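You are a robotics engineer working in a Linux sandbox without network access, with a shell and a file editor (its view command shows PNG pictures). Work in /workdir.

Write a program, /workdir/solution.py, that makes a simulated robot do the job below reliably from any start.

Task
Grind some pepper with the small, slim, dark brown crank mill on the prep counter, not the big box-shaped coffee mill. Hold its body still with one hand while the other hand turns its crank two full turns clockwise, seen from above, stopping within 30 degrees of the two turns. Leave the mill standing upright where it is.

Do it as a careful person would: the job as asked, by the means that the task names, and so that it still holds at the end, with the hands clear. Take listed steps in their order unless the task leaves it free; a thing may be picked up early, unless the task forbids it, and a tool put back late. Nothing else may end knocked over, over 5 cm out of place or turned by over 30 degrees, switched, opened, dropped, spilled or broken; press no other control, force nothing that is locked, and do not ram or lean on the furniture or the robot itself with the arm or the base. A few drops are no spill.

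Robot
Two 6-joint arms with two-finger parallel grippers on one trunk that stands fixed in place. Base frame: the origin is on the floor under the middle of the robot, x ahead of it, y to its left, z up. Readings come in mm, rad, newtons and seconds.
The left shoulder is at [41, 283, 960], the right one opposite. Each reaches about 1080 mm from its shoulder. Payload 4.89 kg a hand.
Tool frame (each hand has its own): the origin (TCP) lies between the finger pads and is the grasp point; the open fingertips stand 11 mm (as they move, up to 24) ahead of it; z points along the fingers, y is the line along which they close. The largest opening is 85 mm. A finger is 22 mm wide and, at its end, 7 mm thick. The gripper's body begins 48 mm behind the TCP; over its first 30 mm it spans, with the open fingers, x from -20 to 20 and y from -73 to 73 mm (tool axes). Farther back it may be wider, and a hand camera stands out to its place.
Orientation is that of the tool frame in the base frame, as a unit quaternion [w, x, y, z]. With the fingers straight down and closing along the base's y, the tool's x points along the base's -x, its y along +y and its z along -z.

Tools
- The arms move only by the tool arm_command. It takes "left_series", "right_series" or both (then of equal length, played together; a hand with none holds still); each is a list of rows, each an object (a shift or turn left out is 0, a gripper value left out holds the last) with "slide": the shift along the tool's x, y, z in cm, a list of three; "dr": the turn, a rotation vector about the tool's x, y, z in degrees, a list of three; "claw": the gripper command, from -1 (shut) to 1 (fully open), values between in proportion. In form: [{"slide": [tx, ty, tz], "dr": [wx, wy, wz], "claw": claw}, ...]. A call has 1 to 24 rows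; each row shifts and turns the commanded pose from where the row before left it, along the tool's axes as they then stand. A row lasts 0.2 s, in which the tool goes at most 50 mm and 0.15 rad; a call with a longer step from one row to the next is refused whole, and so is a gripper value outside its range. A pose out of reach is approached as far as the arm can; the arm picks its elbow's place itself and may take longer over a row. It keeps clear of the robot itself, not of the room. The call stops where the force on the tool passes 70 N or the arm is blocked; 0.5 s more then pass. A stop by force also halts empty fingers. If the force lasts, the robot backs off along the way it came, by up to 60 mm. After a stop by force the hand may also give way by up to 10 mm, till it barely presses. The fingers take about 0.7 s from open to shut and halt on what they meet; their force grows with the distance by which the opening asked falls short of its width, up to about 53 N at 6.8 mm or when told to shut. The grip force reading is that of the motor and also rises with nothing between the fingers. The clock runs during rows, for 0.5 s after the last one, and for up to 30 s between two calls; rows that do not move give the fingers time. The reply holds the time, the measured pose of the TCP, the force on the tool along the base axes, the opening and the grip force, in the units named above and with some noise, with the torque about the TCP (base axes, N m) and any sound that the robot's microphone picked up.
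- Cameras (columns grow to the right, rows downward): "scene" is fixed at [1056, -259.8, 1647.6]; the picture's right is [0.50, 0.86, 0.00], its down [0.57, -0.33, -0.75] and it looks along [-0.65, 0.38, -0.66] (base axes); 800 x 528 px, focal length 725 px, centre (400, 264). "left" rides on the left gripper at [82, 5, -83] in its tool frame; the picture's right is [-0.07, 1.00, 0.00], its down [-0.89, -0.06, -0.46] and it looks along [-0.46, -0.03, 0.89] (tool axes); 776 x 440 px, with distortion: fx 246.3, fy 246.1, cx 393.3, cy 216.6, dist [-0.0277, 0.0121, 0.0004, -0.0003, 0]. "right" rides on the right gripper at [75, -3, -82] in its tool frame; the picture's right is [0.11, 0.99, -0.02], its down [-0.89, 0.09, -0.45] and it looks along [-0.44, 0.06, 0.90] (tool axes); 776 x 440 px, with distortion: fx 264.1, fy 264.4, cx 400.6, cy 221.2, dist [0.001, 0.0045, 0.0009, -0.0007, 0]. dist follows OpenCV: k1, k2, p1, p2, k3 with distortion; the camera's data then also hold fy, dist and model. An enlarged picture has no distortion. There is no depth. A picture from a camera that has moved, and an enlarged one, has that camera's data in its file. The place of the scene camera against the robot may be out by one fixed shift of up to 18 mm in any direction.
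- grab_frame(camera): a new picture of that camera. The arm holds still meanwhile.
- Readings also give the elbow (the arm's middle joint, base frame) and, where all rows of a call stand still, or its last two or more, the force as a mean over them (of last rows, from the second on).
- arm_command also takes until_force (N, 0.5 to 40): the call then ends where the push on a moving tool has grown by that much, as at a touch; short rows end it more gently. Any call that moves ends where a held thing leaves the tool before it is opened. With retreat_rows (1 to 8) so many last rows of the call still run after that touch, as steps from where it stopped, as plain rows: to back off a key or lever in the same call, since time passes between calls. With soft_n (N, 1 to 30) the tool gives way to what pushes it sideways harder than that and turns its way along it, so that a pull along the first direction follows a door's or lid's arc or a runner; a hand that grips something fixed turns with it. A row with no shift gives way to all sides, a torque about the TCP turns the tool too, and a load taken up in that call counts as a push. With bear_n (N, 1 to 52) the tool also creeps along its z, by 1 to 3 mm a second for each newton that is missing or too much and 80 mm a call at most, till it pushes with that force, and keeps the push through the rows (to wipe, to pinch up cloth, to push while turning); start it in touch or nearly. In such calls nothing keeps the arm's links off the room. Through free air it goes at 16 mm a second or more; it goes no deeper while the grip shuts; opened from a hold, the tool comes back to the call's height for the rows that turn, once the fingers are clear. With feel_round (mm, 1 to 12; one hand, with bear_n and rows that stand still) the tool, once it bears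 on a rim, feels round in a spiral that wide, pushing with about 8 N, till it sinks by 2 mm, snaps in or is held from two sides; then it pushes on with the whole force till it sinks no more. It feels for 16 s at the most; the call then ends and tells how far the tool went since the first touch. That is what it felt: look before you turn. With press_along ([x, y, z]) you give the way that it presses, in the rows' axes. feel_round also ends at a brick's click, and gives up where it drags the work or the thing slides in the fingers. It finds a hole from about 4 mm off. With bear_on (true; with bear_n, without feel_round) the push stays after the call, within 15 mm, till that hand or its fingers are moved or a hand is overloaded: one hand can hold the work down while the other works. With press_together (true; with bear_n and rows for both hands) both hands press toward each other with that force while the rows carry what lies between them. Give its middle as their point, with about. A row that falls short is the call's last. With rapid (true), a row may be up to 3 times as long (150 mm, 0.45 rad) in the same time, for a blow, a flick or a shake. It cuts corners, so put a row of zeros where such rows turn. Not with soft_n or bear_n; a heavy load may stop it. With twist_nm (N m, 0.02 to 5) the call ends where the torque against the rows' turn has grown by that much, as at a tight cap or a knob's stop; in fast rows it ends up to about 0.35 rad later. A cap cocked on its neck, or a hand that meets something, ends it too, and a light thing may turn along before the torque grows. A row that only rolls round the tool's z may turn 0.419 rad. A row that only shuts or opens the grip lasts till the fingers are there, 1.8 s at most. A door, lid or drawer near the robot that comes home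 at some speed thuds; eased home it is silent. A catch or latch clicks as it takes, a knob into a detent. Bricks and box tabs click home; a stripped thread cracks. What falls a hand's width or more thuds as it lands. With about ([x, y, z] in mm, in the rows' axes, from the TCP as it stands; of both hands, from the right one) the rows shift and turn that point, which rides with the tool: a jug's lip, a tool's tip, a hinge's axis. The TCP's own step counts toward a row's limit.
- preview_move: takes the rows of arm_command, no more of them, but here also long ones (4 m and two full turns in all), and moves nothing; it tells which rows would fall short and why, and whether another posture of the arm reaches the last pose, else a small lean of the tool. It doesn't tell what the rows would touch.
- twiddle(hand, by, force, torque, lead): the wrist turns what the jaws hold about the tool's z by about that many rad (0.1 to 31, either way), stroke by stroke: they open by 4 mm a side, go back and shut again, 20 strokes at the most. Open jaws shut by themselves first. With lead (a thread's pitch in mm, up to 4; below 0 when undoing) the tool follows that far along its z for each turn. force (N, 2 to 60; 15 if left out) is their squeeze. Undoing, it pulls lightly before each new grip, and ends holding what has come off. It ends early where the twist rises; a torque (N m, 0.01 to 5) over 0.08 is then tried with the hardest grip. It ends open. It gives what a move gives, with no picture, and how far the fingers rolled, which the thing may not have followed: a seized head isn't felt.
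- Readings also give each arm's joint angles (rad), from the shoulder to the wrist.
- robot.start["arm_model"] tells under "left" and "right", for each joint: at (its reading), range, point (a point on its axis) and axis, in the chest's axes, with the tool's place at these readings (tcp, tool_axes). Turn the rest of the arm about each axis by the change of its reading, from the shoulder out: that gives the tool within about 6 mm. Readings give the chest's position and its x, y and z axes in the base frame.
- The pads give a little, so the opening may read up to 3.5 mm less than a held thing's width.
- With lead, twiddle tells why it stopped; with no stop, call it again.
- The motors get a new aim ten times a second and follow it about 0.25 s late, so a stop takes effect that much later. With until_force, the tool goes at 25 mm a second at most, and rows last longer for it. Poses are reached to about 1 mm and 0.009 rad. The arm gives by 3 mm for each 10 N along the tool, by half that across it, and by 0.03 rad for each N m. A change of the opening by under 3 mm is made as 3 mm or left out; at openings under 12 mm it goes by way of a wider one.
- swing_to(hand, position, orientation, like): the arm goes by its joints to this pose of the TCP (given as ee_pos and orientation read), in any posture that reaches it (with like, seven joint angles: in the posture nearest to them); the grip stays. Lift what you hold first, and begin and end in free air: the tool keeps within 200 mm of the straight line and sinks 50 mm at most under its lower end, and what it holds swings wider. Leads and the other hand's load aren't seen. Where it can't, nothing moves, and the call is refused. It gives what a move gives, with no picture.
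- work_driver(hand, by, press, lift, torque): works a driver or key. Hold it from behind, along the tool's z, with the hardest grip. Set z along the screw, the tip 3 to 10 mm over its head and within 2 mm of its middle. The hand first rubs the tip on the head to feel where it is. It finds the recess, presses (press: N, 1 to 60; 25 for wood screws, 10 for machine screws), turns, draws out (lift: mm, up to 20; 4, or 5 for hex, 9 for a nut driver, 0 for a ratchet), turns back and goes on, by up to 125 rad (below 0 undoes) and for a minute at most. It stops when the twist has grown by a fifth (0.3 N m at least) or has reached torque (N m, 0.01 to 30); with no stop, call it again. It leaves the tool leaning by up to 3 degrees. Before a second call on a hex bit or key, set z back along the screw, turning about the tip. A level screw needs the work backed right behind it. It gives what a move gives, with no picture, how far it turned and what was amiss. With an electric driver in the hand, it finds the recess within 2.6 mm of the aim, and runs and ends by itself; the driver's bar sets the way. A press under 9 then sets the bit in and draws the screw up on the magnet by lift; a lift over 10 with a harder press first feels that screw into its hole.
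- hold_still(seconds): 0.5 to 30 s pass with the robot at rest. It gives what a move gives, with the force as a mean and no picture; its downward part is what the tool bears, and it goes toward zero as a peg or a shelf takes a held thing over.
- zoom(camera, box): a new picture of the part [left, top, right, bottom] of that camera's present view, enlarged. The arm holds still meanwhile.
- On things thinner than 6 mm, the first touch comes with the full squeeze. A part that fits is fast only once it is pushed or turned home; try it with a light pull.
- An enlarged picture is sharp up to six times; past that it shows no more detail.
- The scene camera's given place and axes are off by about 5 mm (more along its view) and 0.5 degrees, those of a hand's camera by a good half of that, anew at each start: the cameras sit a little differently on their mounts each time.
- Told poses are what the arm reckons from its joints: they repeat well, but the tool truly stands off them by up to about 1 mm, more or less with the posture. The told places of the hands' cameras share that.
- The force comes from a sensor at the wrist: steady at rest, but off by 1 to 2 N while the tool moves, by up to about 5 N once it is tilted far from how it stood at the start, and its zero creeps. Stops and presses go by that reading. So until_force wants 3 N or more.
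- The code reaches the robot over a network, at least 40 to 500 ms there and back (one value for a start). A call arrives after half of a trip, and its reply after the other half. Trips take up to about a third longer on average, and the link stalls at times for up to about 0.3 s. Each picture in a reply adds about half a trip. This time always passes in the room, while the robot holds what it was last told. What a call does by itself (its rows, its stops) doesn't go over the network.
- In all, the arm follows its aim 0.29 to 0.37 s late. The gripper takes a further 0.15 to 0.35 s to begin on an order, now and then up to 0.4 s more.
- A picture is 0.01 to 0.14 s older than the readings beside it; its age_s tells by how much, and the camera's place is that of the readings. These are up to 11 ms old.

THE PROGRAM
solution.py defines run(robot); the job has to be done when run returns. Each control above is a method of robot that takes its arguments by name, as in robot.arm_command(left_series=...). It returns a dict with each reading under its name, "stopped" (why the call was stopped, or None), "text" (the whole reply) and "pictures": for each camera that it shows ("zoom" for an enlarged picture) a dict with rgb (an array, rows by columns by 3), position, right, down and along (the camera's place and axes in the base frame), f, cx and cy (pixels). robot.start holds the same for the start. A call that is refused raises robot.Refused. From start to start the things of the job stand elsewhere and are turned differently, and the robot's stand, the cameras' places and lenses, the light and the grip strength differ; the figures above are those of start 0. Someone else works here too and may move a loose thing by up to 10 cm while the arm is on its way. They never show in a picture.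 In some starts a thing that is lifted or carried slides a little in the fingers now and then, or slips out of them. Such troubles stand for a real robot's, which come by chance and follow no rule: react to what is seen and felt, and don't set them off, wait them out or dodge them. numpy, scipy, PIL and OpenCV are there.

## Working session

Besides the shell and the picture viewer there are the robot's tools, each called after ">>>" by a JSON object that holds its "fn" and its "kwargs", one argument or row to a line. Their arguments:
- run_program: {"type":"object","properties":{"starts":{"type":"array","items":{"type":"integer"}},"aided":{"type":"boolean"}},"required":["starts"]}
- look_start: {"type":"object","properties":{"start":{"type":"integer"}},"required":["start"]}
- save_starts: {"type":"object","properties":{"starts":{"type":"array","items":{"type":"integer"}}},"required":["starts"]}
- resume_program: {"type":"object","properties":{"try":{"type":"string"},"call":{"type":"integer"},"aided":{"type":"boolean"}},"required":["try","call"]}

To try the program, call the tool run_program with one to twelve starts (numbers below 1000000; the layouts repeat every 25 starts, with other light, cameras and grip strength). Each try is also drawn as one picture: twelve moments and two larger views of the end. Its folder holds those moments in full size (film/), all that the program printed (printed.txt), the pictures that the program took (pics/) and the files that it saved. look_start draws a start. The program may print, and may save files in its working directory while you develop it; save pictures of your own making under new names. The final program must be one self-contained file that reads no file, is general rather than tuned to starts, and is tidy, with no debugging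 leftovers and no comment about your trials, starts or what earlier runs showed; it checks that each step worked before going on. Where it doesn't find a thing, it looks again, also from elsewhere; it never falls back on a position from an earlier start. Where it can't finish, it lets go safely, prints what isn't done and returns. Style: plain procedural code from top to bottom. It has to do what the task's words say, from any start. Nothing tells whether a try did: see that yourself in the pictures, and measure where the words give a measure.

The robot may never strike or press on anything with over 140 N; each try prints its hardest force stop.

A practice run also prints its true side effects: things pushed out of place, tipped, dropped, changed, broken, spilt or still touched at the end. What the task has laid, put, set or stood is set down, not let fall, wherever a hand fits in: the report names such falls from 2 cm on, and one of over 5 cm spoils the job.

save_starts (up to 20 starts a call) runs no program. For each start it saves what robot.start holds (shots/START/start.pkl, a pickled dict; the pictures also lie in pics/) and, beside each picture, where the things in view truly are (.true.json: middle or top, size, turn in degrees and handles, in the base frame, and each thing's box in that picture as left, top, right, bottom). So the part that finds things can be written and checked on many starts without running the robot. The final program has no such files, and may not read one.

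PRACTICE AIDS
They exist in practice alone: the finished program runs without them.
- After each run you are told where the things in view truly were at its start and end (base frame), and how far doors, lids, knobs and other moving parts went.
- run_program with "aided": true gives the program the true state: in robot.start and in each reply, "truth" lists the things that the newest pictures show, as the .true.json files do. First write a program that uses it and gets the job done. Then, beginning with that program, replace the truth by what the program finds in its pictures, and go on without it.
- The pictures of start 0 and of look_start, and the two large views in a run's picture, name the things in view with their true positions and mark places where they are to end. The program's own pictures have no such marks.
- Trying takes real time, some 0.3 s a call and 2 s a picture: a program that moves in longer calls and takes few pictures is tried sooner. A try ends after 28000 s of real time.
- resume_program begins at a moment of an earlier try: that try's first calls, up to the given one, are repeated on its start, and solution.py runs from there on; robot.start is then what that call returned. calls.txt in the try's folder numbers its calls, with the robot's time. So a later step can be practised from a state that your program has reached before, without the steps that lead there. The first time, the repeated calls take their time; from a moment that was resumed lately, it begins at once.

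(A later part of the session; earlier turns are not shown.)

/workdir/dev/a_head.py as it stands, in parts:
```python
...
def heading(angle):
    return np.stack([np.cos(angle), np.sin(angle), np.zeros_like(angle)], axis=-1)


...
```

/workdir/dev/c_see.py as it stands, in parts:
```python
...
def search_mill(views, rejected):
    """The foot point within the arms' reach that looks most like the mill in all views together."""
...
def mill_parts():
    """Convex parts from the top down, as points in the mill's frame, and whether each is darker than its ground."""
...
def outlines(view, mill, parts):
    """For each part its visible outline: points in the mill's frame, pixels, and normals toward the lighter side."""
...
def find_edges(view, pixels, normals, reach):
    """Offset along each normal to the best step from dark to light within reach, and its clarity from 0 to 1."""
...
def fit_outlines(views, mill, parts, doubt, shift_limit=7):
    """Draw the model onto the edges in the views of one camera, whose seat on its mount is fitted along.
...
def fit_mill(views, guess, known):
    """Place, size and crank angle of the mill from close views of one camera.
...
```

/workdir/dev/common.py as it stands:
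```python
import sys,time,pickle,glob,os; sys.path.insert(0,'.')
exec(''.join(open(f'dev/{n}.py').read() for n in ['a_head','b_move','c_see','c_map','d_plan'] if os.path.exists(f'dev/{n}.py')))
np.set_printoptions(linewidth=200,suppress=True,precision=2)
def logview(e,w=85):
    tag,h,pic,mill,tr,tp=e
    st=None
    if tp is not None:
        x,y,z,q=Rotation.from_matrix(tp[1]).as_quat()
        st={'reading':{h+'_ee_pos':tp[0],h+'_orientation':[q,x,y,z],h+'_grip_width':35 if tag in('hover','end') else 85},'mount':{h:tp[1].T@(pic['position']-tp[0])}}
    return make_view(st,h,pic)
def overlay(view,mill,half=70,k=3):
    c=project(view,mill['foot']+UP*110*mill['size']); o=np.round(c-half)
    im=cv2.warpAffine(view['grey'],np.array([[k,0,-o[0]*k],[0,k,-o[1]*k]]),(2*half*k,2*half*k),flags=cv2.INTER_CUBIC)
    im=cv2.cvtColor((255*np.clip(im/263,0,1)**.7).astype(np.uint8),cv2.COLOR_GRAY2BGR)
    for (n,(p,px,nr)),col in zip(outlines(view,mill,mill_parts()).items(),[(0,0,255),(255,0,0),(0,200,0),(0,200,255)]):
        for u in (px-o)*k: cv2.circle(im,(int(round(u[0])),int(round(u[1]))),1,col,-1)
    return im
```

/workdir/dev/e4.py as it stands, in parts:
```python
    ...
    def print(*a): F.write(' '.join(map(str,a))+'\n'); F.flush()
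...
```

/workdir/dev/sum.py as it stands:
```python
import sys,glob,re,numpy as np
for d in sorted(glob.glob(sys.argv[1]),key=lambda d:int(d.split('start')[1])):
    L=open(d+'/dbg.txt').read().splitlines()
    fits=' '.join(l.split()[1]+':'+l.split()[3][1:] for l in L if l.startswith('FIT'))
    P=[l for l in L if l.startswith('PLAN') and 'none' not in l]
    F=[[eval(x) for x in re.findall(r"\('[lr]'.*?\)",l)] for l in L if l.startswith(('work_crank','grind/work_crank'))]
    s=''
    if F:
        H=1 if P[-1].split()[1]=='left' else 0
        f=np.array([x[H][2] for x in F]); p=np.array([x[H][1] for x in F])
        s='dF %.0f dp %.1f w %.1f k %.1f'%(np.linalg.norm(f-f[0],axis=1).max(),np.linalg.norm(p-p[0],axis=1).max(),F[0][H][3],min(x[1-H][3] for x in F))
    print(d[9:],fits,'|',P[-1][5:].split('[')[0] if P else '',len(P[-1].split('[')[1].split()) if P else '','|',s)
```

>>> {"fn": "run_program", "kwargs": {
  "starts": [25,26,27,28,29,30,31,32,33,34,35,36]
}}

```text
start 25: the program ran to its end; ended at 260 s after 132 calls; force stops 0; side effects: none; picture: runs/010_start25/film.png
truly, at the start (base frame, mm): crank pepper mill middle [769.0, 96.0, 1022.0], turned -123.0 degrees; crank pepper mill crank middle [758.0, 78.0, 1096.0], turned to -0.0 degrees (shut 0.0, open 360.0); crank pepper mill drawer middle [764.0, 99.0, 977.0], slid to 0.0 (shut 0.0, open 43.0); spice jar cap middle [853.0, 346.0, 1074.0], turned -135.0 degrees; lentil jar lid middle [887.0, 199.0, 1075.0], turned -92.0 degrees; spice jar middle [853.0, 346.0, 1022.0], turned -135.0 degrees; lentil jar middle [887.0, 199.0, 1022.0], turned -92.0 degrees
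truly, at the end (base frame, mm): crank pepper mill middle [769.0, 96.0, 1022.0], turned -124.0 degrees; crank pepper mill crank middle [758.0, 78.0, 1096.0], turned to 719.1 degrees (shut 0.0, open 360.0); crank pepper mill drawer middle [764.0, 99.0, 977.0], slid to 0.0 (shut 0.0, open 43.0); lentil jar lid middle [887.0, 199.0, 1075.0], turned -92.0 degrees; banana piece middle [879.0, 41.0, 977.0], turned -72.0 degrees; banana piece middle [881.0, 90.0, 977.0], turned -92.0 degrees; lentil jar middle [887.0, 199.0, 1022.0], turned -92.0 degrees; kitchen timer minute button middle [793.0, -155.0, 986.0], slid to -0.0 (shut 0.0, open 3.0); berry tray middle [903.0, 65.0, 977.0], turned -92.0 degrees; kitchen timer second button middle [775.0, -177.0, 986.0], slid to -0.0 (shut 0.0, open 3.0); mango piece middle [925.0, 40.0, 978.0], turned -32.0 degrees; mango piece middle [927.0, 88.0, 978.0], turned -52.0 degrees; kitchen timer start button middle [757.0, -200.0, 986.0], slid to -0.0 (shut 0.0, open 3.0); kitchen timer middle [788.0, -188.0, 973.0], turned -128.0 degrees; spice jar cap middle [853.0, 346.0, 1074.0], turned -135.0 degrees; rice jar lid middle [951.0, 295.0, 1075.0], turned -107.0 degrees
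truly, parts that move: crank pepper mill crank turns from 0 (shut) to 360 (open) degrees: -0 at the start, -0 to 719.1 on the way, 719.1 at the end; crank pepper mill drawer slides from 0 (shut) to 43 (open) mm: 0 at the start, 0 to 0 on the way, 0 at the end; kitchen timer start button slides from 0 (shut) to 3 (open) mm: -0 at the start, -0 to -0 on the way, -0 at the end; kitchen timer second button slides from 0 (shut) to 3 (open) mm: -0 at the start, -0 to -0 on the way, -0 at the end; kitchen timer minute button slides from 0 (shut) to 3 (open) mm: -0 at the start, -0 to -0 on the way, -0 at the end; probe thermometer button slides from 0 (shut) to 3 (open) mm: -0 at the start, -0 to -0 on the way, -0 at the end
Done: the crank went 720 of 720 degrees clockwise.

start 26: the program ran to its end; ended at 248 s after 146 calls; force stops 0; side effects: none; picture: runs/010_start26/film.png
truly, at the start (base frame, mm): crank pepper mill middle [872.0, -81.0, 990.0], turned 83.0 degrees; crank pepper mill crank middle [874.0, -61.0, 1061.0], turned to 0.0 degrees (shut 0.0, open 360.0)
truly, at the end (base frame, mm): crank pepper mill middle [871.0, -82.0, 990.0], turned 82.0 degrees; crank pepper mill crank middle [873.0, -61.0, 1061.0], turned to 719.1 degrees (shut 0.0, open 360.0); crank pepper mill drawer middle [877.0, -83.0, 946.0], slid to 0.0 (shut 0.0, open 41.0); spice jar cap middle [1061.0, 70.0, 1028.0], turned -105.0 degrees; rice jar lid middle [1087.0, -22.0, 1041.0], turned -118.0 degrees; lentil jar lid middle [1077.0, -136.0, 1041.0], turned -63.0 degrees; spice jar middle [1061.0, 70.0, 983.0], turned -105.0 degrees; rice jar middle [1087.0, -22.0, 990.0], turned -118.0 degrees; lentil jar middle [1077.0, -136.0, 990.0],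 turned -63.0 degrees; bowl middle [1067.0, 185.0, 960.0], turned -136.0 degrees; spice jar cap middle [1188.0, 32.0, 1028.0], turned -44.0 degrees; spice jar middle [1188.0, 32.0, 983.0], turned -44.0 degrees; banana piece middle [1053.0, -256.0, 946.0], turned -128.0 degrees; banana piece middle [1023.0, -295.0, 946.0], turned -108.0 degrees
truly, parts that move: crank pepper mill crank turns from 0 (shut) to 360 (open) degrees: 0 at the start, -0.7 to 719.1 on the way, 719.1 at the end; crank pepper mill drawer slides from 0 (shut) to 41 (open) mm: 0 at the start, 0 to 0 on the way, 0 at the end; probe thermometer button slides from 0 (shut) to 3 (open) mm: -0 at the start, -0 to -0 on the way, -0 at the end
Done: the crank went 719 of 720 degrees clockwise.

start 27: the program ran to its end; ended at 197 s after 114 calls; force stops 0; side effects: none; picture: runs/010_start27/film.png
truly, at the start (base frame, mm): crank pepper mill middle [394.0, 115.0, 915.0], turned 170.0 degrees; crank pepper mill crank middle [375.0, 118.0, 981.0], turned to -0.0 degrees (shut 0.0, open 360.0); banana piece middle [627.0, -31.0, 875.0], turned -101.0 degrees; lentil jar lid middle [708.0, 90.0, 963.0], turned -48.0 degrees; crank pepper mill drawer middle [395.0, 121.0, 875.0], slid to 0.0 (shut 0.0, open 38.0); spice jar cap middle [651.0, 330.0, 956.0], turned -72.0 degrees; banana piece middle [650.0, 8.0, 875.0], turned -121.0 degrees; mango piece middle [662.0, -52.0, 877.0], turned -61.0 degrees; berry tray middle [656.0, -22.0, 875.0], turned -121.0 degrees; kitchen timer minute button middle [586.0, -219.0, 883.0], slid to -0.0 (shut 0.0, open 3.0); mango piece middle [685.0, -13.0, 877.0], turned -81.0 degrees; lentil jar middle [708.0, 90.0, 915.0],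 turned -48.0 degrees; kitchen timer second button middle [595.0, -244.0, 883.0], slid to -0.0 (shut 0.0, open 3.0); spice jar middle [651.0, 330.0, 912.0], turned -72.0 degrees; kitchen timer middle [609.0, -238.0, 871.0], turned -69.0 degrees; kitchen timer start button middle [604.0, -268.0, 883.0], slid to -0.0 (shut 0.0, open 3.0)
truly, at the end (base frame, mm): crank pepper mill middle [395.0, 115.0, 915.0], turned 170.0 degrees; crank pepper mill crank middle [376.0, 118.0, 981.0], turned to 718.2 degrees (shut 0.0, open 360.0); crank pepper mill drawer middle [396.0, 121.0, 875.0], slid to 0.0 (shut 0.0, open 38.0); banana piece middle [627.0, -31.0, 875.0], turned -101.0 degrees; banana piece middle [650.0, 8.0, 875.0], turned -121.0 degrees; lentil jar lid middle [708.0, 90.0, 963.0], turned -48.0 degrees; berry tray middle [656.0, -22.0, 875.0], turned -121.0 degrees; mango piece middle [662.0, -52.0, 877.0], turned -61.0 degrees; mango piece middle [685.0, -13.0, 877.0], turned -81.0 degrees; kitchen timer minute button middle [586.0, -219.0, 883.0], slid to -0.0 (shut 0.0, open 3.0); lentil jar middle [708.0, 90.0, 915.0], turned -48.0 degrees; spice jar cap middle [651.0, 330.0, 956.0], turned -72.0 degrees; rice jar lid middle [703.0, 239.0, 963.0], turned -106.0 degrees
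truly, parts that move: crank pepper mill crank turns from 0 (shut) to 360 (open) degrees: -0 at the start, -1.2 to 718.2 on the way, 718.2 at the end; crank pepper mill drawer slides from 0 (shut) to 38 (open) mm: 0 at the start, 0 to 0 on the way, 0 at the end; kitchen timer minute button slides from 0 (shut) to 3 (open) mm: -0 at the start, -0 to -0 on the way, -0 at the end; kitchen timer second button slides from 0 (shut) to 3 (open) mm: -0 at the start, -0 to -0 on the way, -0 at the end; kitchen timer start button slides from 0 (shut) to 3 (open) mm: -0 at the start, -0 to -0 on the way, -0 at the end; probe thermometer button slides from 0 (shut) to 3 (open) mm: -0 at the start, -0 to -0 on the way, -0 at the end
Done: the crank went 718 of 720 degrees clockwise.

start 28: the program ran to its end; ended at 188 s after 118 calls; force stops 0; side effects: none; picture: runs/010_start28/film.png
truly, at the start (base frame, mm): crank pepper mill middle [359.0, 154.0, 929.0], turned 64.0 degrees; crank pepper mill crank middle [368.0, 172.0, 996.0], turned to -0.0 degrees (shut 0.0, open 360.0); crank pepper mill drawer middle [364.0, 152.0, 888.0], slid to 0.0 (shut 0.0, open 39.0); lentil jar lid middle [633.0, 133.0, 978.0], turned -91.0 degrees; lentil jar middle [633.0, 133.0, 929.0], turned -91.0 degrees; spice jar cap middle [583.0, 326.0, 971.0], turned -40.0 degrees; rice jar lid middle [658.0, 238.0, 978.0], turned -96.0 degrees; banana piece middle [637.0, 36.0, 888.0], turned -85.0 degrees; banana piece middle [641.0, -11.0, 888.0], turned -65.0 degrees; kitchen timer minute button middle [541.0, -175.0, 896.0], slid to -0.0 (shut 0.0, open 3.0); berry tray middle [660.0, 14.0, 888.0], turned -85.0 degrees; spice jar middle [583.0, 326.0, 926.0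], turned -40.0 degrees; rice jar middle [658.0, 238.0, 929.0], turned -96.0 degrees; mango piece middle [680.0, 39.0, 890.0], turned -45.0 degrees; kitchen timer second button middle [536.0, -201.0, 896.0], slid to -0.0 (shut 0.0, open 3.0); bowl middle [638.0, 425.0, 901.0], turned -91.0 degrees
truly, at the end (base frame, mm): crank pepper mill middle [359.0, 154.0, 929.0], turned 64.0 degrees; crank pepper mill crank middle [367.0, 172.0, 996.0], turned to 718.0 degrees (shut 0.0, open 360.0); crank pepper mill drawer middle [364.0, 152.0, 888.0], slid to 0.0 (shut 0.0, open 39.0); lentil jar lid middle [633.0, 133.0, 978.0], turned -91.0 degrees; spice jar cap middle [583.0, 326.0, 971.0], turned -40.0 degrees; lentil jar middle [633.0, 133.0, 929.0], turned -91.0 degrees; banana piece middle [637.0, 36.0, 888.0], turned -85.0 degrees; rice jar lid middle [658.0, 238.0, 978.0], turned -96.0 degrees; kitchen timer minute button middle [541.0, -175.0, 896.0], slid to -0.0 (shut 0.0, open 3.0); banana piece middle [641.0, -11.0, 888.0], turned -65.0 degrees; kitchen timer second button middle [536.0, -201.0, 896.0], slid to -0.0 (shut 0.0, open 3.0); spice jar middle [583.0, 326.0, 926.0], turned -40.0 degrees; berry tray middle [660.0, 14.0, 888.0], turned -85.0 degrees; rice jar middle [658.0, 238.0, 929.0], turned -96.0 degrees; kitchen timer start button middle [531.0, -226.0, 896.0], slid to -0.0 (shut 0.0, open 3.0); mango piece middle [680.0, 39.0, 890.0], turned -45.0 degrees
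truly, parts that move: crank pepper mill crank turns from 0 (shut) to 360 (open) degrees: -0 at the start, -0 to 718 on the way, 718 at the end; crank pepper mill drawer slides from 0 (shut) to 39 (open) mm: 0 at the start, 0 to 0 on the way, 0 at the end; kitchen timer minute button slides from 0 (shut) to 3 (open) mm: -0 at the start, -0 to -0 on the way, -0 at the end; kitchen timer second button slides from 0 (shut) to 3 (open) mm: -0 at the start, -0 to -0 on the way, -0 at the end; kitchen timer start button slides from 0 (shut) to 3 (open) mm: -0 at the start, -0 to -0 on the way, -0 at the end; probe thermometer button slides from 0 (shut) to 3 (open) mm: -0 at the start, -0 to -0 on the way, -0 at the end
Done: the crank went 718 of 720 degrees clockwise.

start 29: the program ran to its end; ended at 208 s after 119 calls; force stops 0; side effects: none; picture: runs/010_start29/film.png
truly, at the start (base frame, mm): crank pepper mill middle [573.0, 15.0, 991.0], turned 1.0 degrees; crank pepper mill crank middle [594.0, 15.0, 1062.0], turned to -0.0 degrees (shut 0.0, open 360.0); kitchen timer second button middle [396.0, -191.0, 956.0], slid to -0.0 (shut 0.0, open 3.0); kitchen timer start button middle [382.0, -215.0, 956.0], slid to -0.0 (shut 0.0, open 3.0); kitchen timer minute button middle [411.0, -167.0, 956.0], slid to -0.0 (shut 0.0, open 3.0); kitchen timer middle [411.0, -199.0, 943.0], turned -121.0 degrees; spoon middle [555.0, -229.0, 938.0], turned -127.0 degrees; sponge middle [617.0, -320.0, 950.0]; lentil jar lid middle [741.0, 53.0, 1043.0], turned -138.0 degrees; banana piece middle [641.0, -81.0, 947.0], turned -96.0 degrees; crank pepper mill drawer middle [573.0, 9.0, 947.0], slid to 0.0 (shut 0.0, open 42.0); mango piece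 middle [682.0, -101.0, 948.0], turned -56.0 degrees; berry tray middle [672.0, -69.0, 946.0], turned -116.0 degrees; banana piece middle [663.0, -37.0, 947.0], turned -116.0 degrees; spice jar cap middle [852.0, 205.0, 1031.0], turned -168.0 degrees; lentil jar middle [741.0, 53.0, 991.0], turned -138.0 degrees
truly, at the end (base frame, mm): crank pepper mill middle [573.0, 15.0, 991.0], turned 1.0 degrees; crank pepper mill crank middle [594.0, 16.0, 1062.0], turned to 719.3 degrees (shut 0.0, open 360.0); crank pepper mill drawer middle [573.0, 9.0, 947.0], slid to 0.0 (shut 0.0, open 42.0); kitchen timer minute button middle [411.0, -167.0, 956.0], slid to -0.0 (shut 0.0, open 3.0); banana piece middle [641.0, -81.0, 947.0], turned -96.0 degrees; lentil jar lid middle [741.0, 53.0, 1043.0], turned -138.0 degrees; banana piece middle [663.0, -37.0, 947.0], turned -116.0 degrees; kitchen timer second button middle [396.0, -191.0, 956.0], slid to -0.0 (shut 0.0, open 3.0); berry tray middle [672.0, -69.0, 946.0], turned -116.0 degrees; kitchen timer middle [411.0, -199.0, 943.0], turned -121.0 degrees; mango piece middle [682.0, -101.0, 948.0], turned -56.0 degrees; kitchen timer start button middle [382.0, -215.0, 956.0], slid to -0.0 (shut 0.0, open 3.0); mango piece middle [703.0, -57.0, 948.0], turned -76.0 degrees; lentil jar middle [741.0, 53.0, 991.0], turned -138.0 degrees; spoon middle [555.0, -229.0, 938.0], turned -127.0 degrees; probe thermometer middle [742.0, -162.0, 942.0], turned -129.0 degrees
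truly, parts that move: crank pepper mill crank turns from 0 (shut) to 360 (open) degrees: -0 at the start, -0 to 719.3 on the way, 719.3 at the end; kitchen timer second button slides from 0 (shut) to 3 (open) mm: -0 at the start, -0 to -0 on the way, -0 at the end; kitchen timer start button slides from 0 (shut) to 3 (open) mm: -0 at the start, -0 to -0 on the way, -0 at the end; kitchen timer minute button slides from 0 (shut) to 3 (open) mm: -0 at the start, -0 to -0 on the way, -0 at the end; crank pepper mill drawer slides from 0 (shut) to 42 (open) mm: 0 at the start, 0 to 0 on the way, 0 at the end; label maker print button slides from 0 (shut) to 3 (open) mm: -0 at the start, -0 to -0 on the way, -0 at the end; probe thermometer button slides from 0 (shut) to 3 (open) mm: -0 at the start, -0 to -0 on the way, -0 at the end
Done: the crank went 720 of 720 degrees clockwise.

start 30: the program ran to its end; ended at 283 s after 162 calls; force stops 0; side effects: none; picture: runs/010_start30/film.png
truly, at the start (base frame, mm): crank pepper mill middle [916.0, -12.0, 1025.0], turned 170.0 degrees; crank pepper mill crank middle [894.0, -9.0, 1099.0], turned to -0.0 degrees (shut 0.0, open 360.0); food tub cap middle [467.0, 115.0, 1039.0], turned 97.0 degrees; label maker rice key middle [560.0, -106.0, 1012.0], slid to -0.0 (shut 0.0, open 3.0); label maker beans key middle [563.0, -71.0, 1012.0], slid to -0.0 (shut 0.0, open 3.0); label maker middle [520.0, -68.0, 988.0], turned 85.0 degrees; label maker soup key middle [566.0, -36.0, 1012.0], slid to -0.0 (shut 0.0, open 3.0); food tub middle [467.0, 115.0, 1003.0], turned 97.0 degrees; label maker power button middle [598.0, -101.0, 1012.0], slid to -0.0 (shut 0.0, open 3.0); label maker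 print button middle [602.0, -48.0, 1012.0], slid to -0.0 (shut 0.0, open 3.0); kitchen scale middle [551.0, -327.0, 976.0], turned 97.0 degrees; kitchen scale tare button middle [635.0, -258.0, 987.0], slid to -0.0 (shut 0.0, open 2.0); sponge middle [604.0, 127.0, 983.0]; probe thermometer middle [687.0, -110.0, 975.0], turned 104.0 degrees
truly, at the end (base frame, mm): crank pepper mill middle [915.0, -12.0, 1025.0], turned 169.0 degrees; crank pepper mill crank middle [894.0, -9.0, 1099.0], turned to 717.1 degrees (shut 0.0, open 360.0); kitchen timer minute button middle [912.0, 124.0, 989.0], slid to -0.0 (shut 0.0, open 3.0); kitchen timer second button middle [904.0, 152.0, 989.0], slid to -0.0 (shut 0.0, open 3.0); crank pepper mill drawer middle [916.0, -6.0, 980.0], slid to 0.0 (shut 0.0, open 43.0); kitchen timer start button middle [896.0, 179.0, 989.0], slid to -0.0 (shut 0.0, open 3.0); kitchen timer middle [888.0, 147.0, 976.0], turned 106.0 degrees; spoon middle [757.0, 110.0, 971.0], turned 69.0 degrees; banana piece middle [818.0, -81.0, 980.0], turned 126.0 degrees; mango piece middle [774.0, -94.0, 981.0], turned 166.0 degrees; berry tray middle [803.0, -112.0, 980.0], turned 106.0 degrees; banana piece middle [832.0, -130.0, 980.0], turned 106.0 degrees; mango piece middle [788.0, -143.0, 981.0], turned 146.0 degrees; lentil jar lid middle [899.0, -242.0, 1079.0], turned 136.0 degrees; tortilla press top plate middle [476.0, -594.0, 1133.0], turned to 105.0 degrees (shut 0.0, open 105.0); label maker print button middle [602.0, -48.0, 1012.0], slid to -0.0 (shut 0.0, open 3.0)
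truly, parts that move: crank pepper mill crank turns from 0 (shut) to 360 (open) degrees: -0 at the start, -0 to 717.1 on the way, 717.1 at the end; label maker rice key slides from 0 (shut) to 3 (open) mm: -0 at the start, -0 to -0 on the way, -0 at the end; label maker beans key slides from 0 (shut) to 3 (open) mm: -0 at the start, -0 to -0 on the way, -0 at the end; label maker soup key slides from 0 (shut) to 3 (open) mm: -0 at the start, -0 to -0 on the way, -0 at the end; label maker power button slides from 0 (shut) to 3 (open) mm: -0 at the start, -0 to -0 on the way, -0 at the end; label maker print button slides from 0 (shut) to 3 (open) mm: -0 at the start, -0 to -0 on the way, -0 at the end; kitchen scale tare button slides from 0 (shut) to 2 (open) mm: -0 at the start, -0 to -0 on the way, -0 at the end; tortilla press top plate turns from 0 (shut) to 105 (open) degrees: 105 at the start, 105 to 105 on the way, 105 at the end
Done: the crank went 718 of 720 degrees clockwise.

start 31: the program ran to its end; ended at 243 s after 140 calls; force stops 0; side effects: none; picture: runs/010_start31/film.png
truly, at the start (base frame, mm): crank pepper mill middle [838.0, 88.0, 1005.0], turned -93.0 degrees; crank pepper mill crank middle [837.0, 67.0, 1078.0], turned to 0.0 degrees (shut 0.0, open 360.0)
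truly, at the end (base frame, mm): crank pepper mill middle [839.0, 90.0, 1005.0], turned -91.0 degrees; crank pepper mill crank middle [838.0, 68.0, 1078.0], turned to 721.3 degrees (shut 0.0, open 360.0); crank pepper mill drawer middle [833.0, 90.0, 960.0], slid to 0.0 (shut 0.0, open 42.0); kitchen timer minute button middle [855.0, -291.0, 969.0], slid to -0.0 (shut 0.0, open 3.0); banana piece middle [1051.0, -161.0, 961.0], turned -129.0 degrees; kitchen timer second button middle [836.0, -313.0, 969.0], slid to -0.0 (shut 0.0, open 3.0); banana piece middle [1095.0, -135.0, 961.0], turned -149.0 degrees; lentil jar lid middle [1181.0, -69.0, 1058.0], turned -163.0 degrees; kitchen timer start button middle [817.0, -334.0, 969.0], slid to -0.0 (shut 0.0, open 3.0); kitchen timer middle [849.0, -324.0, 956.0], turned -132.0 degrees; berry tray middle [1085.0, -168.0, 959.0], turned -149.0 degrees; mango piece middle [1075.0, -201.0, 961.0], turned -89.0 degrees
truly, parts that move: crank pepper mill crank turns from 0 (shut) to 360 (open) degrees: 0 at the start, -0.1 to 721.3 on the way, 721.3 at the end; crank pepper mill drawer slides from 0 (shut) to 42 (open) mm: 0 at the start, 0 to 0 on the way, 0 at the end; kitchen timer minute button slides from 0 (shut) to 3 (open) mm: -0 at the start, -0 to -0 on the way, -0 at the end; kitchen timer second button slides from 0 (shut) to 3 (open) mm: -0 at the start, -0 to -0 on the way, -0 at the end; kitchen timer start button slides from 0 (shut) to 3 (open) mm: -0 at the start, -0 to -0 on the way, -0 at the end
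Done: the crank went 721 of 720 degrees clockwise.

start 32: the program ran to its end; ended at 205 s after 117 calls; force stops 0; side effects: none; picture: runs/010_start32/film.png
truly, at the start (base frame, mm): crank pepper mill middle [442.0, -134.0, 936.0], turned -137.0 degrees; crank pepper mill crank middle [428.0, -147.0, 1003.0], turned to -0.0 degrees (shut 0.0, open 360.0); crank pepper mill drawer middle [438.0, -130.0, 895.0], slid to 0.0 (shut 0.0, open 39.0); lentil jar lid middle [696.0, 191.0, 984.0], turned -86.0 degrees; banana piece middle [704.0, 47.0, 895.0], turned -66.0 degrees; banana piece middle [701.0, 92.0, 895.0], turned -86.0 degrees; berry tray middle [723.0, 71.0, 894.0], turned -86.0 degrees; lentil jar middle [696.0, 191.0, 936.0], turned -86.0 degrees; mango piece middle [745.0, 50.0, 895.0], turned -26.0 degrees; mango piece middle [743.0, 94.0, 895.0], turned -46.0 degrees; kitchen timer middle [716.0, -188.0, 891.0], turned -61.0 degrees; rice jar lid middle [690.0, 292.0, 984.0], turned -86.0 degrees; spice jar cap middle [608.0, 341.0, 973.0], turned -31.0 degrees; spoon middle [770.0, -101.0, 886.0], turned -67.0 degrees; rice jar middle [690.0, 292.0, 936.0], turned -86.0 degrees; spice jar middle [608.0, 341.0, 930.0], turned -31.0 degrees
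truly, at the end (base frame, mm): crank pepper mill middle [442.0, -134.0, 936.0], turned -137.0 degrees; crank pepper mill crank middle [428.0, -147.0, 1003.0], turned to 719.2 degrees (shut 0.0, open 360.0); crank pepper mill drawer middle [438.0, -130.0, 895.0], slid to 0.0 (shut 0.0, open 39.0); kitchen timer minute button middle [690.0, -173.0, 903.0], slid to -0.0 (shut 0.0, open 3.0); banana piece middle [704.0, 47.0, 895.0], turned -66.0 degrees; kitchen timer second button middle [703.0, -196.0, 903.0], slid to -0.0 (shut 0.0, open 3.0); lentil jar lid middle [696.0, 191.0, 984.0], turned -86.0 degrees; banana piece middle [701.0, 92.0, 895.0], turned -86.0 degrees; kitchen timer middle [716.0, -188.0, 891.0], turned -61.0 degrees; kitchen timer start button middle [715.0, -219.0, 903.0], slid to -0.0 (shut 0.0, open 3.0); berry tray middle [723.0, 71.0, 894.0], turned -86.0 degrees
truly, parts that move: crank pepper mill crank turns from 0 (shut) to 360 (open) degrees: -0 at the start, -0 to 719.2 on the way, 719.2 at the end; crank pepper mill drawer slides from 0 (shut) to 39 (open) mm: 0 at the start, 0 to 0 on the way, 0 at the end; kitchen timer minute button slides from 0 (shut) to 3 (open) mm: -0 at the start, -0 to -0 on the way, -0 at the end; kitchen timer second button slides from 0 (shut) to 3 (open) mm: -0 at the start, -0 to -0 on the way, -0 at the end; kitchen timer start button slides from 0 (shut) to 3 (open) mm: -0 at the start, -0 to -0 on the way, -0 at the end
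Done: the crank went 719 of 720 degrees clockwise.

start 33: the program ran to its end; ended at 198 s after 117 calls; force stops 0; side effects: none; picture: runs/010_start33/film.png
truly, at the start (base frame, mm): crank pepper mill middle [484.0, -133.0, 979.0], turned 155.0 degrees; crank pepper mill crank middle [465.0, -125.0, 1050.0], turned to -0.0 degrees (shut 0.0, open 360.0); lentil jar lid middle [662.0, 145.0, 1031.0], turned -95.0 degrees; banana piece middle [632.0, 45.0, 936.0], turned -104.0 degrees; lentil jar middle [662.0, 145.0, 979.0], turned -95.0 degrees; banana piece middle [620.0, -3.0, 936.0], turned -84.0 degrees; berry tray middle [648.0, 16.0, 935.0], turned -104.0 degrees; crank pepper mill drawer middle [487.0, -128.0, 935.0], slid to 0.0 (shut 0.0, open 41.0); mango piece middle [675.0, 34.0, 936.0], turned -64.0 degrees; mango piece middle [663.0, -14.0, 936.0], turned -44.0 degrees; rice jar lid middle [713.0, 244.0, 1031.0], turned -96.0 degrees; kitchen timer start button middle [588.0, -261.0, 944.0], slid to -0.0 (shut 0.0, open 3.0); kitchen timer second button middle [583.0, -234.0, 944.0], slid to -0.0 (shut 0.0, open 3.0); rice jar middle [713.0, 244.0, 979.0], turned -96.0 degrees; kitchen timer minute button middle [578.0, -206.0, 944.0], slid to -0.0 (shut 0.0, open 3.0); kitchen timer middle [599.0, -231.0, 931.0], turned -80.0 degrees
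truly, at the end (base frame, mm): crank pepper mill middle [484.0, -133.0, 979.0], turned 156.0 degrees; crank pepper mill crank middle [465.0, -125.0, 1050.0], turned to 720.0 degrees (shut 0.0, open 360.0); crank pepper mill drawer middle [487.0, -128.0, 935.0], slid to 0.0 (shut 0.0, open 41.0); kitchen timer minute button middle [578.0, -206.0, 944.0], slid to -0.0 (shut 0.0, open 3.0); kitchen timer second button middle [583.0, -234.0, 944.0], slid to -0.0 (shut 0.0, open 3.0); kitchen timer start button middle [588.0, -261.0, 944.0], slid to -0.0 (shut 0.0, open 3.0); kitchen timer middle [599.0, -231.0, 931.0], turned -80.0 degrees; banana piece middle [620.0, -3.0, 936.0], turned -84.0 degrees; mango piece middle [663.0, -14.0, 936.0], turned -44.0 degrees; spice jar cap middle [691.0, 340.0, 1031.0], turned -96.0 degrees; banana piece middle [632.0, 45.0, 936.0], turned -104.0 degrees; berry tray middle [648.0, 16.0, 935.0], turned -104.0 degrees; lentil jar lid middle [662.0, 145.0, 1031.0], turned -95.0 degrees; rice jar lid middle [713.0, 244.0, 1031.0], turned -96.0 degrees; mango piece middle [675.0, 34.0, 936.0], turned -64.0 degrees; spoon middle [697.0, -219.0, 927.0], turned -55.0 degrees
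truly, parts that move: crank pepper mill crank turns from 0 (shut) to 360 (open) degrees: -0 at the start, -0 to 720 on the way, 720 at the end; crank pepper mill drawer slides from 0 (shut) to 41 (open) mm: 0 at the start, 0 to 0 on the way, 0 at the end; kitchen timer start button slides from 0 (shut) to 3 (open) mm: -0 at the start, -0 to -0 on the way, -0 at the end; kitchen timer second button slides from 0 (shut) to 3 (open) mm: -0 at the start, -0 to -0 on the way, -0 at the end; kitchen timer minute button slides from 0 (shut) to 3 (open) mm: -0 at the start, -0 to -0 on the way, -0 at the end
Done: the crank went 720 of 720 degrees clockwise.

start 34: the program ran to its end; ended at 240 s after 126 calls; force stops 0; side effects: none; picture: runs/010_start34/film.png
truly, at the start (base frame, mm): crank pepper mill middle [697.0, -26.0, 998.0], turned 47.0 degrees; crank pepper mill crank middle [712.0, -11.0, 1070.0], turned to -0.0 degrees (shut 0.0, open 360.0); spice jar cap middle [797.0, 275.0, 1050.0], turned -131.0 degrees; crank pepper mill drawer middle [702.0, -31.0, 953.0], slid to 0.0 (shut 0.0, open 42.0); spice jar middle [797.0, 275.0, 998.0], turned -131.0 degrees
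truly, at the end (base frame, mm): crank pepper mill middle [698.0, -26.0, 998.0], turned 47.0 degrees; crank pepper mill crank middle [712.0, -10.0, 1070.0], turned to 718.6 degrees (shut 0.0, open 360.0); crank pepper mill drawer middle [702.0, -30.0, 953.0], slid to 0.0 (shut 0.0, open 42.0); rice jar lid middle [864.0, 178.0, 1050.0], turned -92.0 degrees; spice jar cap middle [797.0, 275.0, 1050.0], turned -131.0 degrees; lentil jar lid middle [921.0, 77.0, 1050.0], turned -56.0 degrees; banana piece middle [805.0, -73.0, 953.0], turned -68.0 degrees; rice jar middle [864.0, 178.0, 998.0], turned -92.0 degrees; mango piece middle [849.0, -55.0, 955.0], turned -28.0 degrees; berry tray middle [836.0, -87.0, 953.0], turned -68.0 degrees; banana piece middle [823.0, -118.0, 953.0], turned -48.0 degrees; spice jar middle [797.0, 275.0, 998.0], turned -131.0 degrees; lentil jar middle [921.0, 77.0, 998.0], turned -56.0 degrees; mango piece middle [867.0, -101.0, 955.0], turned -8.0 degrees; spice jar cap middle [956.0, 242.0, 1050.0], turned -75.0 degrees; probe thermometer button middle [966.0, -24.0, 960.0], slid to -0.0 (shut 0.0, open 3.0)
truly, parts that move: crank pepper mill crank turns from 0 (shut) to 360 (open) degrees: -0 at the start, -1 to 718.6 on the way, 718.6 at the end; crank pepper mill drawer slides from 0 (shut) to 42 (open) mm: 0 at the start, 0 to 0 on the way, 0 at the end; probe thermometer button slides from 0 (shut) to 3 (open) mm: -0 at the start, -0 to -0 on the way, -0 at the end; kitchen timer minute button slides from 0 (shut) to 3 (open) mm: -0 at the start, -0 to -0 on the way, -0 at the end; kitchen timer second button slides from 0 (shut) to 3 (open) mm: -0 at the start, -0 to -0 on the way, -0 at the end
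Done: the crank went 719 of 720 degrees clockwise.

start 35: the program ran to its end; ended at 224 s after 117 calls; force stops 0; side effects: none; picture: runs/010_start35/film.png
truly, at the start (base frame, mm): crank pepper mill middle [481.0, 258.0, 911.0], turned 88.0 degrees; crank pepper mill crank middle [482.0, 277.0, 977.0], turned to -0.0 degrees (shut 0.0, open 360.0); spice jar cap middle [536.0, 402.0, 950.0], turned -73.0 degrees; spice jar middle [536.0, 402.0, 906.0], turned -73.0 degrees; bowl middle [576.0, 507.0, 884.0], turned -84.0 degrees; rice jar lid middle [596.0, 320.0, 959.0], turned -84.0 degrees; lentil jar lid middle [580.0, 202.0, 959.0], turned -66.0 degrees; rice jar middle [596.0, 320.0, 911.0], turned -84.0 degrees; dough ball middle [603.0, 682.0, 877.0], turned -42.0 degrees; spice jar cap middle [682.0, 363.0, 950.0], turned -107.0 degrees; dough ball middle [634.0, 655.0, 877.0], turned -42.0 degrees; side plate middle [619.0, 669.0, 868.0], turned -42.0 degrees; crank pepper mill drawer middle [487.0, 258.0, 870.0], slid to 0.0 (shut 0.0, open 39.0); drinking glass middle [546.0, 799.0, 906.0], turned -84.0 degrees; lentil jar middle [580.0, 202.0, 911.0], turned -66.0 degrees; spice jar middle [682.0, 363.0, 906.0], turned -107.0 degrees
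truly, at the end (base frame, mm): crank pepper mill middle [481.0, 258.0, 911.0], turned 88.0 degrees; crank pepper mill crank middle [482.0, 277.0, 977.0], turned to 719.6 degrees (shut 0.0, open 360.0); lentil jar lid middle [580.0, 202.0, 959.0], turned -66.0 degrees; rice jar lid middle [596.0, 320.0, 959.0], turned -84.0 degrees; crank pepper mill drawer middle [487.0, 258.0, 870.0], slid to 0.0 (shut 0.0, open 39.0); lentil jar middle [580.0, 202.0, 911.0], turned -66.0 degrees; spice jar cap middle [536.0, 402.0, 950.0], turned -73.0 degrees; rice jar middle [596.0, 320.0, 911.0], turned -84.0 degrees; spice jar middle [536.0, 402.0, 906.0], turned -73.0 degrees; mango piece middle [636.0, 118.0, 872.0], turned -29.0 degrees; banana piece middle [611.0, 62.0, 870.0], turned -49.0 degrees; berry tray middle [624.0, 90.0, 870.0], turned -69.0 degrees; spice jar cap middle [682.0, 363.0, 950.0], turned -107.0 degrees; spice jar middle [682.0, 363.0, 906.0], turned -107.0 degrees; probe thermometer button middle [723.0, 163.0, 876.0], slid to -0.0 (shut 0.0, open 3.0); probe thermometer middle [737.0, 80.0, 865.0], turned -81.0 degrees
truly, parts that move: crank pepper mill crank turns from 0 (shut) to 360 (open) degrees: -0 at the start, -0 to 719.6 on the way, 719.6 at the end; crank pepper mill drawer slides from 0 (shut) to 39 (open) mm: 0 at the start, 0 to 0 on the way, 0 at the end; kitchen timer minute button slides from 0 (shut) to 3 (open) mm: -0 at the start, -0 to -0 on the way, -0 at the end; kitchen timer second button slides from 0 (shut) to 3 (open) mm: -0 at the start, -0 to -0 on the way, -0 at the end; probe thermometer button slides from 0 (shut) to 3 (open) mm: -0 at the start, -0 to -0 on the way, -0 at the end; kitchen timer start button slides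 from 0 (shut) to 3 (open) mm: -0 at the start, -0 to -0 on the way, -0 at the end
Done: the crank went 719 of 720 degrees clockwise.

start 36: the program ran to its end; ended at 212 s after 117 calls; force stops 0; side effects: none; picture: runs/010_start36/film.png
truly, at the start (base frame, mm): crank pepper mill middle [582.0, 37.0, 994.0], turned -164.0 degrees; crank pepper mill crank middle [562.0, 31.0, 1066.0], turned to -0.0 degrees (shut 0.0, open 360.0); crank pepper mill drawer middle [581.0, 43.0, 949.0], slid to 0.0 (shut 0.0, open 42.0); kitchen timer minute button middle [673.0, -246.0, 958.0], slid to -0.0 (shut 0.0, open 3.0); kitchen timer second button middle [691.0, -267.0, 958.0], slid to -0.0 (shut 0.0, open 3.0); kitchen timer middle [704.0, -257.0, 945.0], turned -49.0 degrees; kitchen timer start button middle [710.0, -289.0, 958.0], slid to -0.0 (shut 0.0, open 3.0); banana piece middle [751.0, -49.0, 949.0], turned -68.0 degrees; rice jar lid middle [706.0, 199.0, 1046.0], turned -103.0 degrees; banana piece middle [749.0, -1.0, 949.0], turned -88.0 degrees
truly, at the end (base frame, mm): crank pepper mill middle [582.0, 38.0, 994.0], turned -165.0 degrees; crank pepper mill crank middle [562.0, 32.0, 1066.0], turned to 719.0 degrees (shut 0.0, open 360.0); crank pepper mill drawer middle [580.0, 44.0, 949.0], slid to 0.0 (shut 0.0, open 42.0); rice jar lid middle [706.0, 199.0, 1046.0], turned -103.0 degrees; lentil jar lid middle [777.0, 112.0, 1046.0], turned -58.0 degrees; banana piece middle [749.0, -1.0, 949.0], turned -88.0 degrees; rice jar middle [706.0, 199.0, 994.0], turned -103.0 degrees; banana piece middle [751.0, -49.0, 949.0], turned -68.0 degrees; lentil jar middle [777.0, 112.0, 994.0], turned -58.0 degrees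; berry tray middle [774.0, -24.0, 948.0], turned -88.0 degrees; kitchen timer minute button middle [673.0, -246.0, 958.0], slid to -0.0 (shut 0.0, open 3.0); mango piece middle [797.0, 0.0, 951.0], turned -48.0 degrees; spice jar cap middle [709.0, 310.0, 1042.0], turned -88.0 degrees; mango piece middle [799.0, -47.0, 951.0], turned -28.0 degrees; kitchen timer second button middle [691.0, -267.0, 958.0], slid to -0.0 (shut 0.0, open 3.0); kitchen timer middle [704.0, -257.0, 945.0], turned -49.0 degrees
truly, parts that move: crank pepper mill crank turns from 0 (shut) to 360 (open) degrees: -0 at the start, -0.5 to 719 on the way, 719 at the end; crank pepper mill drawer slides from 0 (shut) to 42 (open) mm: 0 at the start, 0 to 0 on the way, 0 at the end; kitchen timer minute button slides from 0 (shut) to 3 (open) mm: -0 at the start, -0 to -0 on the way, -0 at the end; kitchen timer second button slides from 0 (shut) to 3 (open) mm: -0 at the start, -0 to -0 on the way, -0 at the end; kitchen timer start button slides from 0 (shut) to 3 (open) mm: -0 at the start, -0 to -0 on the way, -0 at the end; probe thermometer button slides from 0 (shut) to 3 (open) mm: -0 at the start, -0 to -0 on the way, -0 at the end
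Done: the crank went 720 of 720 degrees clockwise.
```

```bash
cd /workdir && python3 dev/sum.py 'runs/010_*'
```

```text
start25 6:.68 1:.60 1:.58 1:.60 1:.60 6:.66 6:.66 1:.61 | left 25 lean 15.0 yaw 26.0 h 74 holdcost 6  8 | dF 4 dp 1.0 w 55.4 k 18.7
start26 6:.63 1:.64 1:.62 1:.63 1:.61 6:.67 6:.67 1:.63 | right 39 lean 45.0 yaw -62.0 h 91 holdcost 1  12 | dF 5 dp 1.8 w 57.6 k 18.4
start27 6:.68 1:.60 1:.62 1:.73 1:.63 6:.64 6:.65 1:.61 | left 6 lean 0.0 yaw 58.0 h 85 holdcost 0  3 | dF 4 dp 1.1 w 53.1 k 16.8
start28 6:.74 1:.61 1:.58 1:.63 1:.60 6:.71 6:.70 1:.62 | left 5 lean 0.0 yaw 62.0 h 86 holdcost 0  4 | dF 3 dp 0.9 w 54.0 k 17.2
start29 6:.74 1:.69 1:.68 1:.65 1:.59 6:.73 6:.73 1:.69 | left 6 lean 0.0 yaw 40.0 h 89 holdcost 0  4 | dF 4 dp 0.7 w 57.7 k 18.5
start30 6:.65 1:.66 1:.67 1:.60 1:.59 6:.59 6:.59 1:.67 | right 52 lean 60.0 yaw -57.0 h 95 holdcost 1  16 | dF 4 dp 0.9 w 58.8 k 18.7
start31 6:.68 1:.59 1:.57 1:.64 1:.59 6:.67 6:.67 1:.58 | left 36 lean 45.0 yaw 63.0 h 90 holdcost 1  10 | dF 5 dp 2.5 w 58.3 k 18.8
start32 6:.73 1:.72 1:.73 1:.67 1:.68 6:.70 6:.70 1:.72 | right 6 lean 0.0 yaw -55.0 h 85 holdcost 0  4 | dF 5 dp 1.4 w 53.5 k 17.1
start33 6:.75 1:.61 1:.59 1:.71 1:.65 6:.69 6:.69 1:.61 | left 8 lean 0.0 yaw 4.0 h 92 holdcost 1  4 | dF 4 dp 1.0 w 56.9 k 18.4
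start34 6:.74 1:.70 1:.62 1:.64 1:.61 6:.74 6:.74 1:.69 | right 15 lean 15.0 yaw -45.0 h 88 holdcost 0  6 | dF 5 dp 1.4 w 58.5 k 18.5
start35 6:.71 1:.67 1:.60 1:.58 1:.61 6:.68 6:.68 1:.67 | left 8 lean 0.0 yaw 48.0 h 84 holdcost 0  4 | dF 3 dp 0.8 w 53.6 k 16.8
start36 6:.69 1:.50 1:.44 1:.66 1:.64 6:.62 6:.62 1:.49 | left 7 lean 0.0 yaw 21.0 h 90 holdcost 0  4 | dF 3 dp 0.8 w 58.0 k 18.9
```

View /workdir/runs/010_start30/film.png

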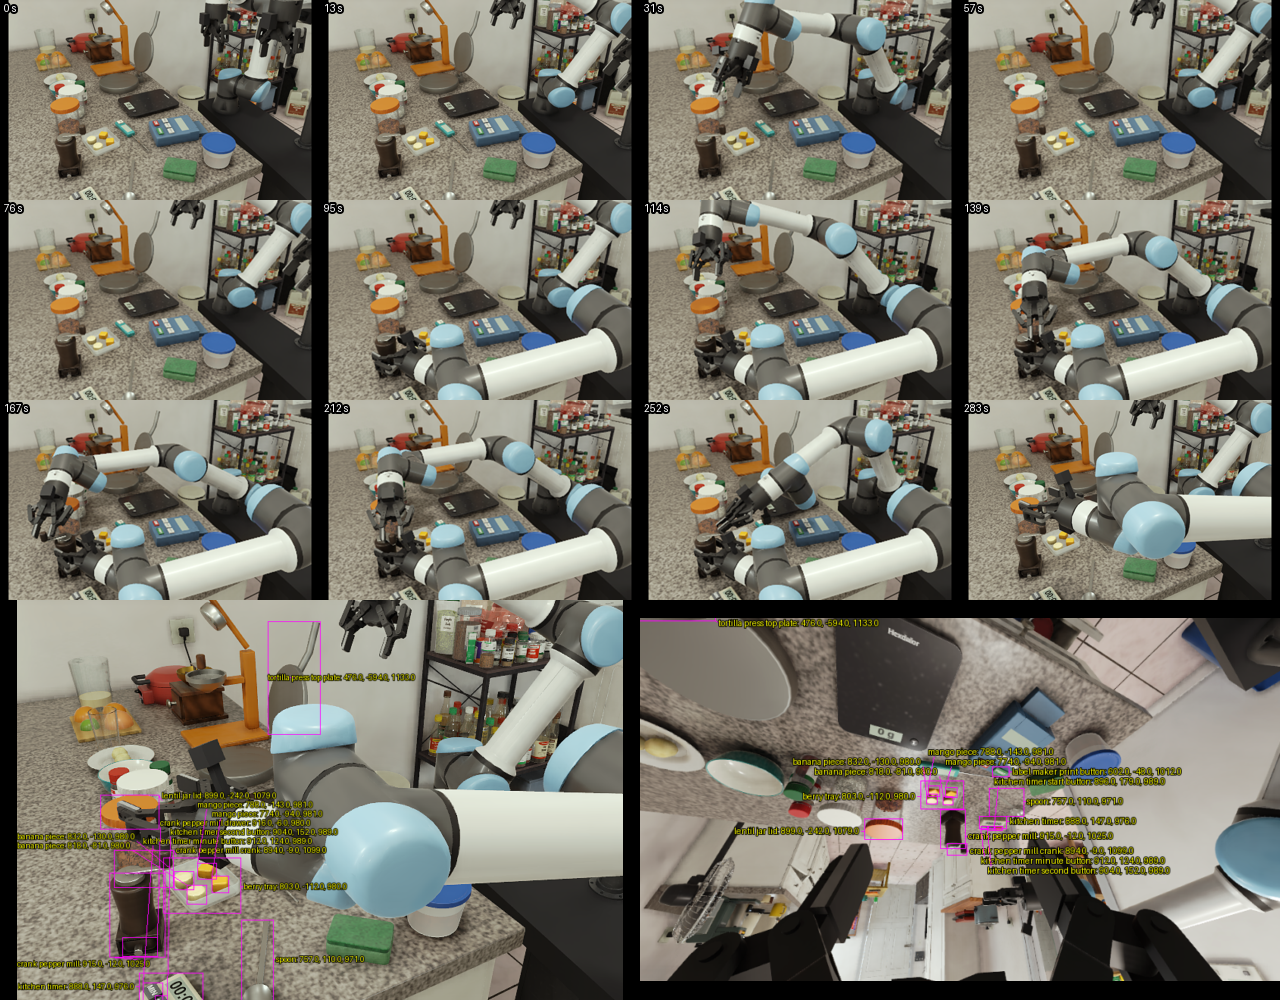

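```bash
cd /workdir && grep FIT runs/010_start36/dbg.txt | head -5; cat > /tmp/t.py <<'E'
exec(open('dev/common.py').read())
L=pickle.load(open(sys.argv[1]+'/log.pkl','rb'))
f=search_mill([logview(e) for e in L[:5]],[])
m=fit_mill([logview(e) for e in L if e[0]=='measure_mill'][:6],{'foot':f,'size':1.,'angle':0.},False)
ims=[]
for e in [e for e in L if e[0]=='check_mill_in_place'][:3]:
    s,C=fit_outlines([logview(e)],m,mill_parts(),[20,20,.5,.002,.05],12); ims.append(overlay(C[0],s,110,2))
cv2.imwrite('/tmp/r.png',np.hstack(ims))
E
python3 /tmp/t.py runs/010_start36
```

```text
FIT 6 left 0.69 [582.13  37.55 938.72] 1.030 -164.2
FIT 1 right 0.50 [589.19  37.69 938.74] 1.030 -165.1
FIT 1 right 0.44 [585.26  36.04 938.74] 1.030 -164.3
FIT 1 right 0.66 [582.12  33.58 938.72] 1.030 -164.1
FIT 1 right 0.64 [581.92  33.77 938.72] 1.030 -163.8
```

View /tmp/r.png

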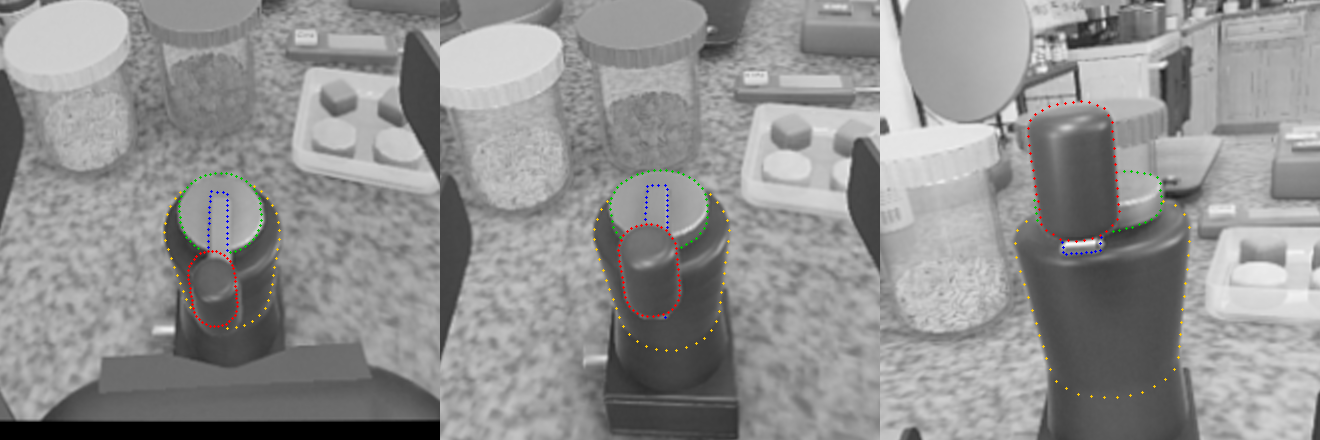

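```bash
cd /workdir && cat > /tmp/t.py <<'E'
exec(open('dev/common.py').read())
rng=np.random.default_rng(0); parts=mill_parts(); R=[]
for d in sorted(glob.glob('runs/010_*')):
    L=pickle.load(open(d+'/log.pkl','rb'))
    l=[l for l in open(d+'/dbg.txt') if l.startswith('FIT')][0].replace('[',' ').replace(']',' ').split()[4:]
    T={'foot':np.array(l[:3],float),'size':float(l[3]),'angle':np.radians(float(l[4]))}
    for k,e in enumerate([e for e in L if e[0]=='check_mill_in_place'][:4]):
        v=logview(e); ax=e[5][1]
        for j in range(13):
            r=rng.uniform(25,100) if j else 0
            m={**T,'foot':T['foot']+heading(rng.uniform(0,7))*r}
            s,C=fit_outlines([v],m,parts,[20,20,.5,.002,.05],12)
            er=abs((s['foot']-m['foot'])@ax)
            R.append([k,r,er[1],er[2]]+[find_edges(C[0],px,nr,1.)[1].sum()/max(len(px),16) for _,px,nr in outlines(C[0],s,parts).values()])
R=np.array(R); np.save('/tmp/R.npy',R)
g=R[R[:,1]==0]; b=R[(R[:,1]>0)&(R[:,2]<11)&(R[:,3]<20)]
print(g[:,2:4].max(0),len(g),(R[:,1]>0).sum(),len(b))
for n,w in dict(all=[1,1,1,1],body=[0,0,0,1],cb=[0,0,1,1],kcb=[1,0,1,1],kb=[1,0,0,1]).items():
    w=np.array(w)/sum(w); print(n,np.sort(g[:,4:]@w)[:4],np.percentile(b[:,4:]@w,[50,90,97,99,100]))
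E
python3 /tmp/t.py
```

```text
[4.4  9.17] 48 576 429
all [0.44 0.5  0.57 0.58] [0.22 0.34 0.4  0.47 0.49]
body [0.37 0.48 0.51 0.51] [0.15 0.33 0.45 0.48 0.6 ]
cb [0.51 0.51 0.53 0.53] [0.19 0.32 0.41 0.5  0.56]
kcb [0.53 0.58 0.6  0.61] [0.21 0.34 0.43 0.49 0.55]
kb [0.45 0.5  0.6  0.6 ] [0.2  0.36 0.43 0.51 0.62]
```

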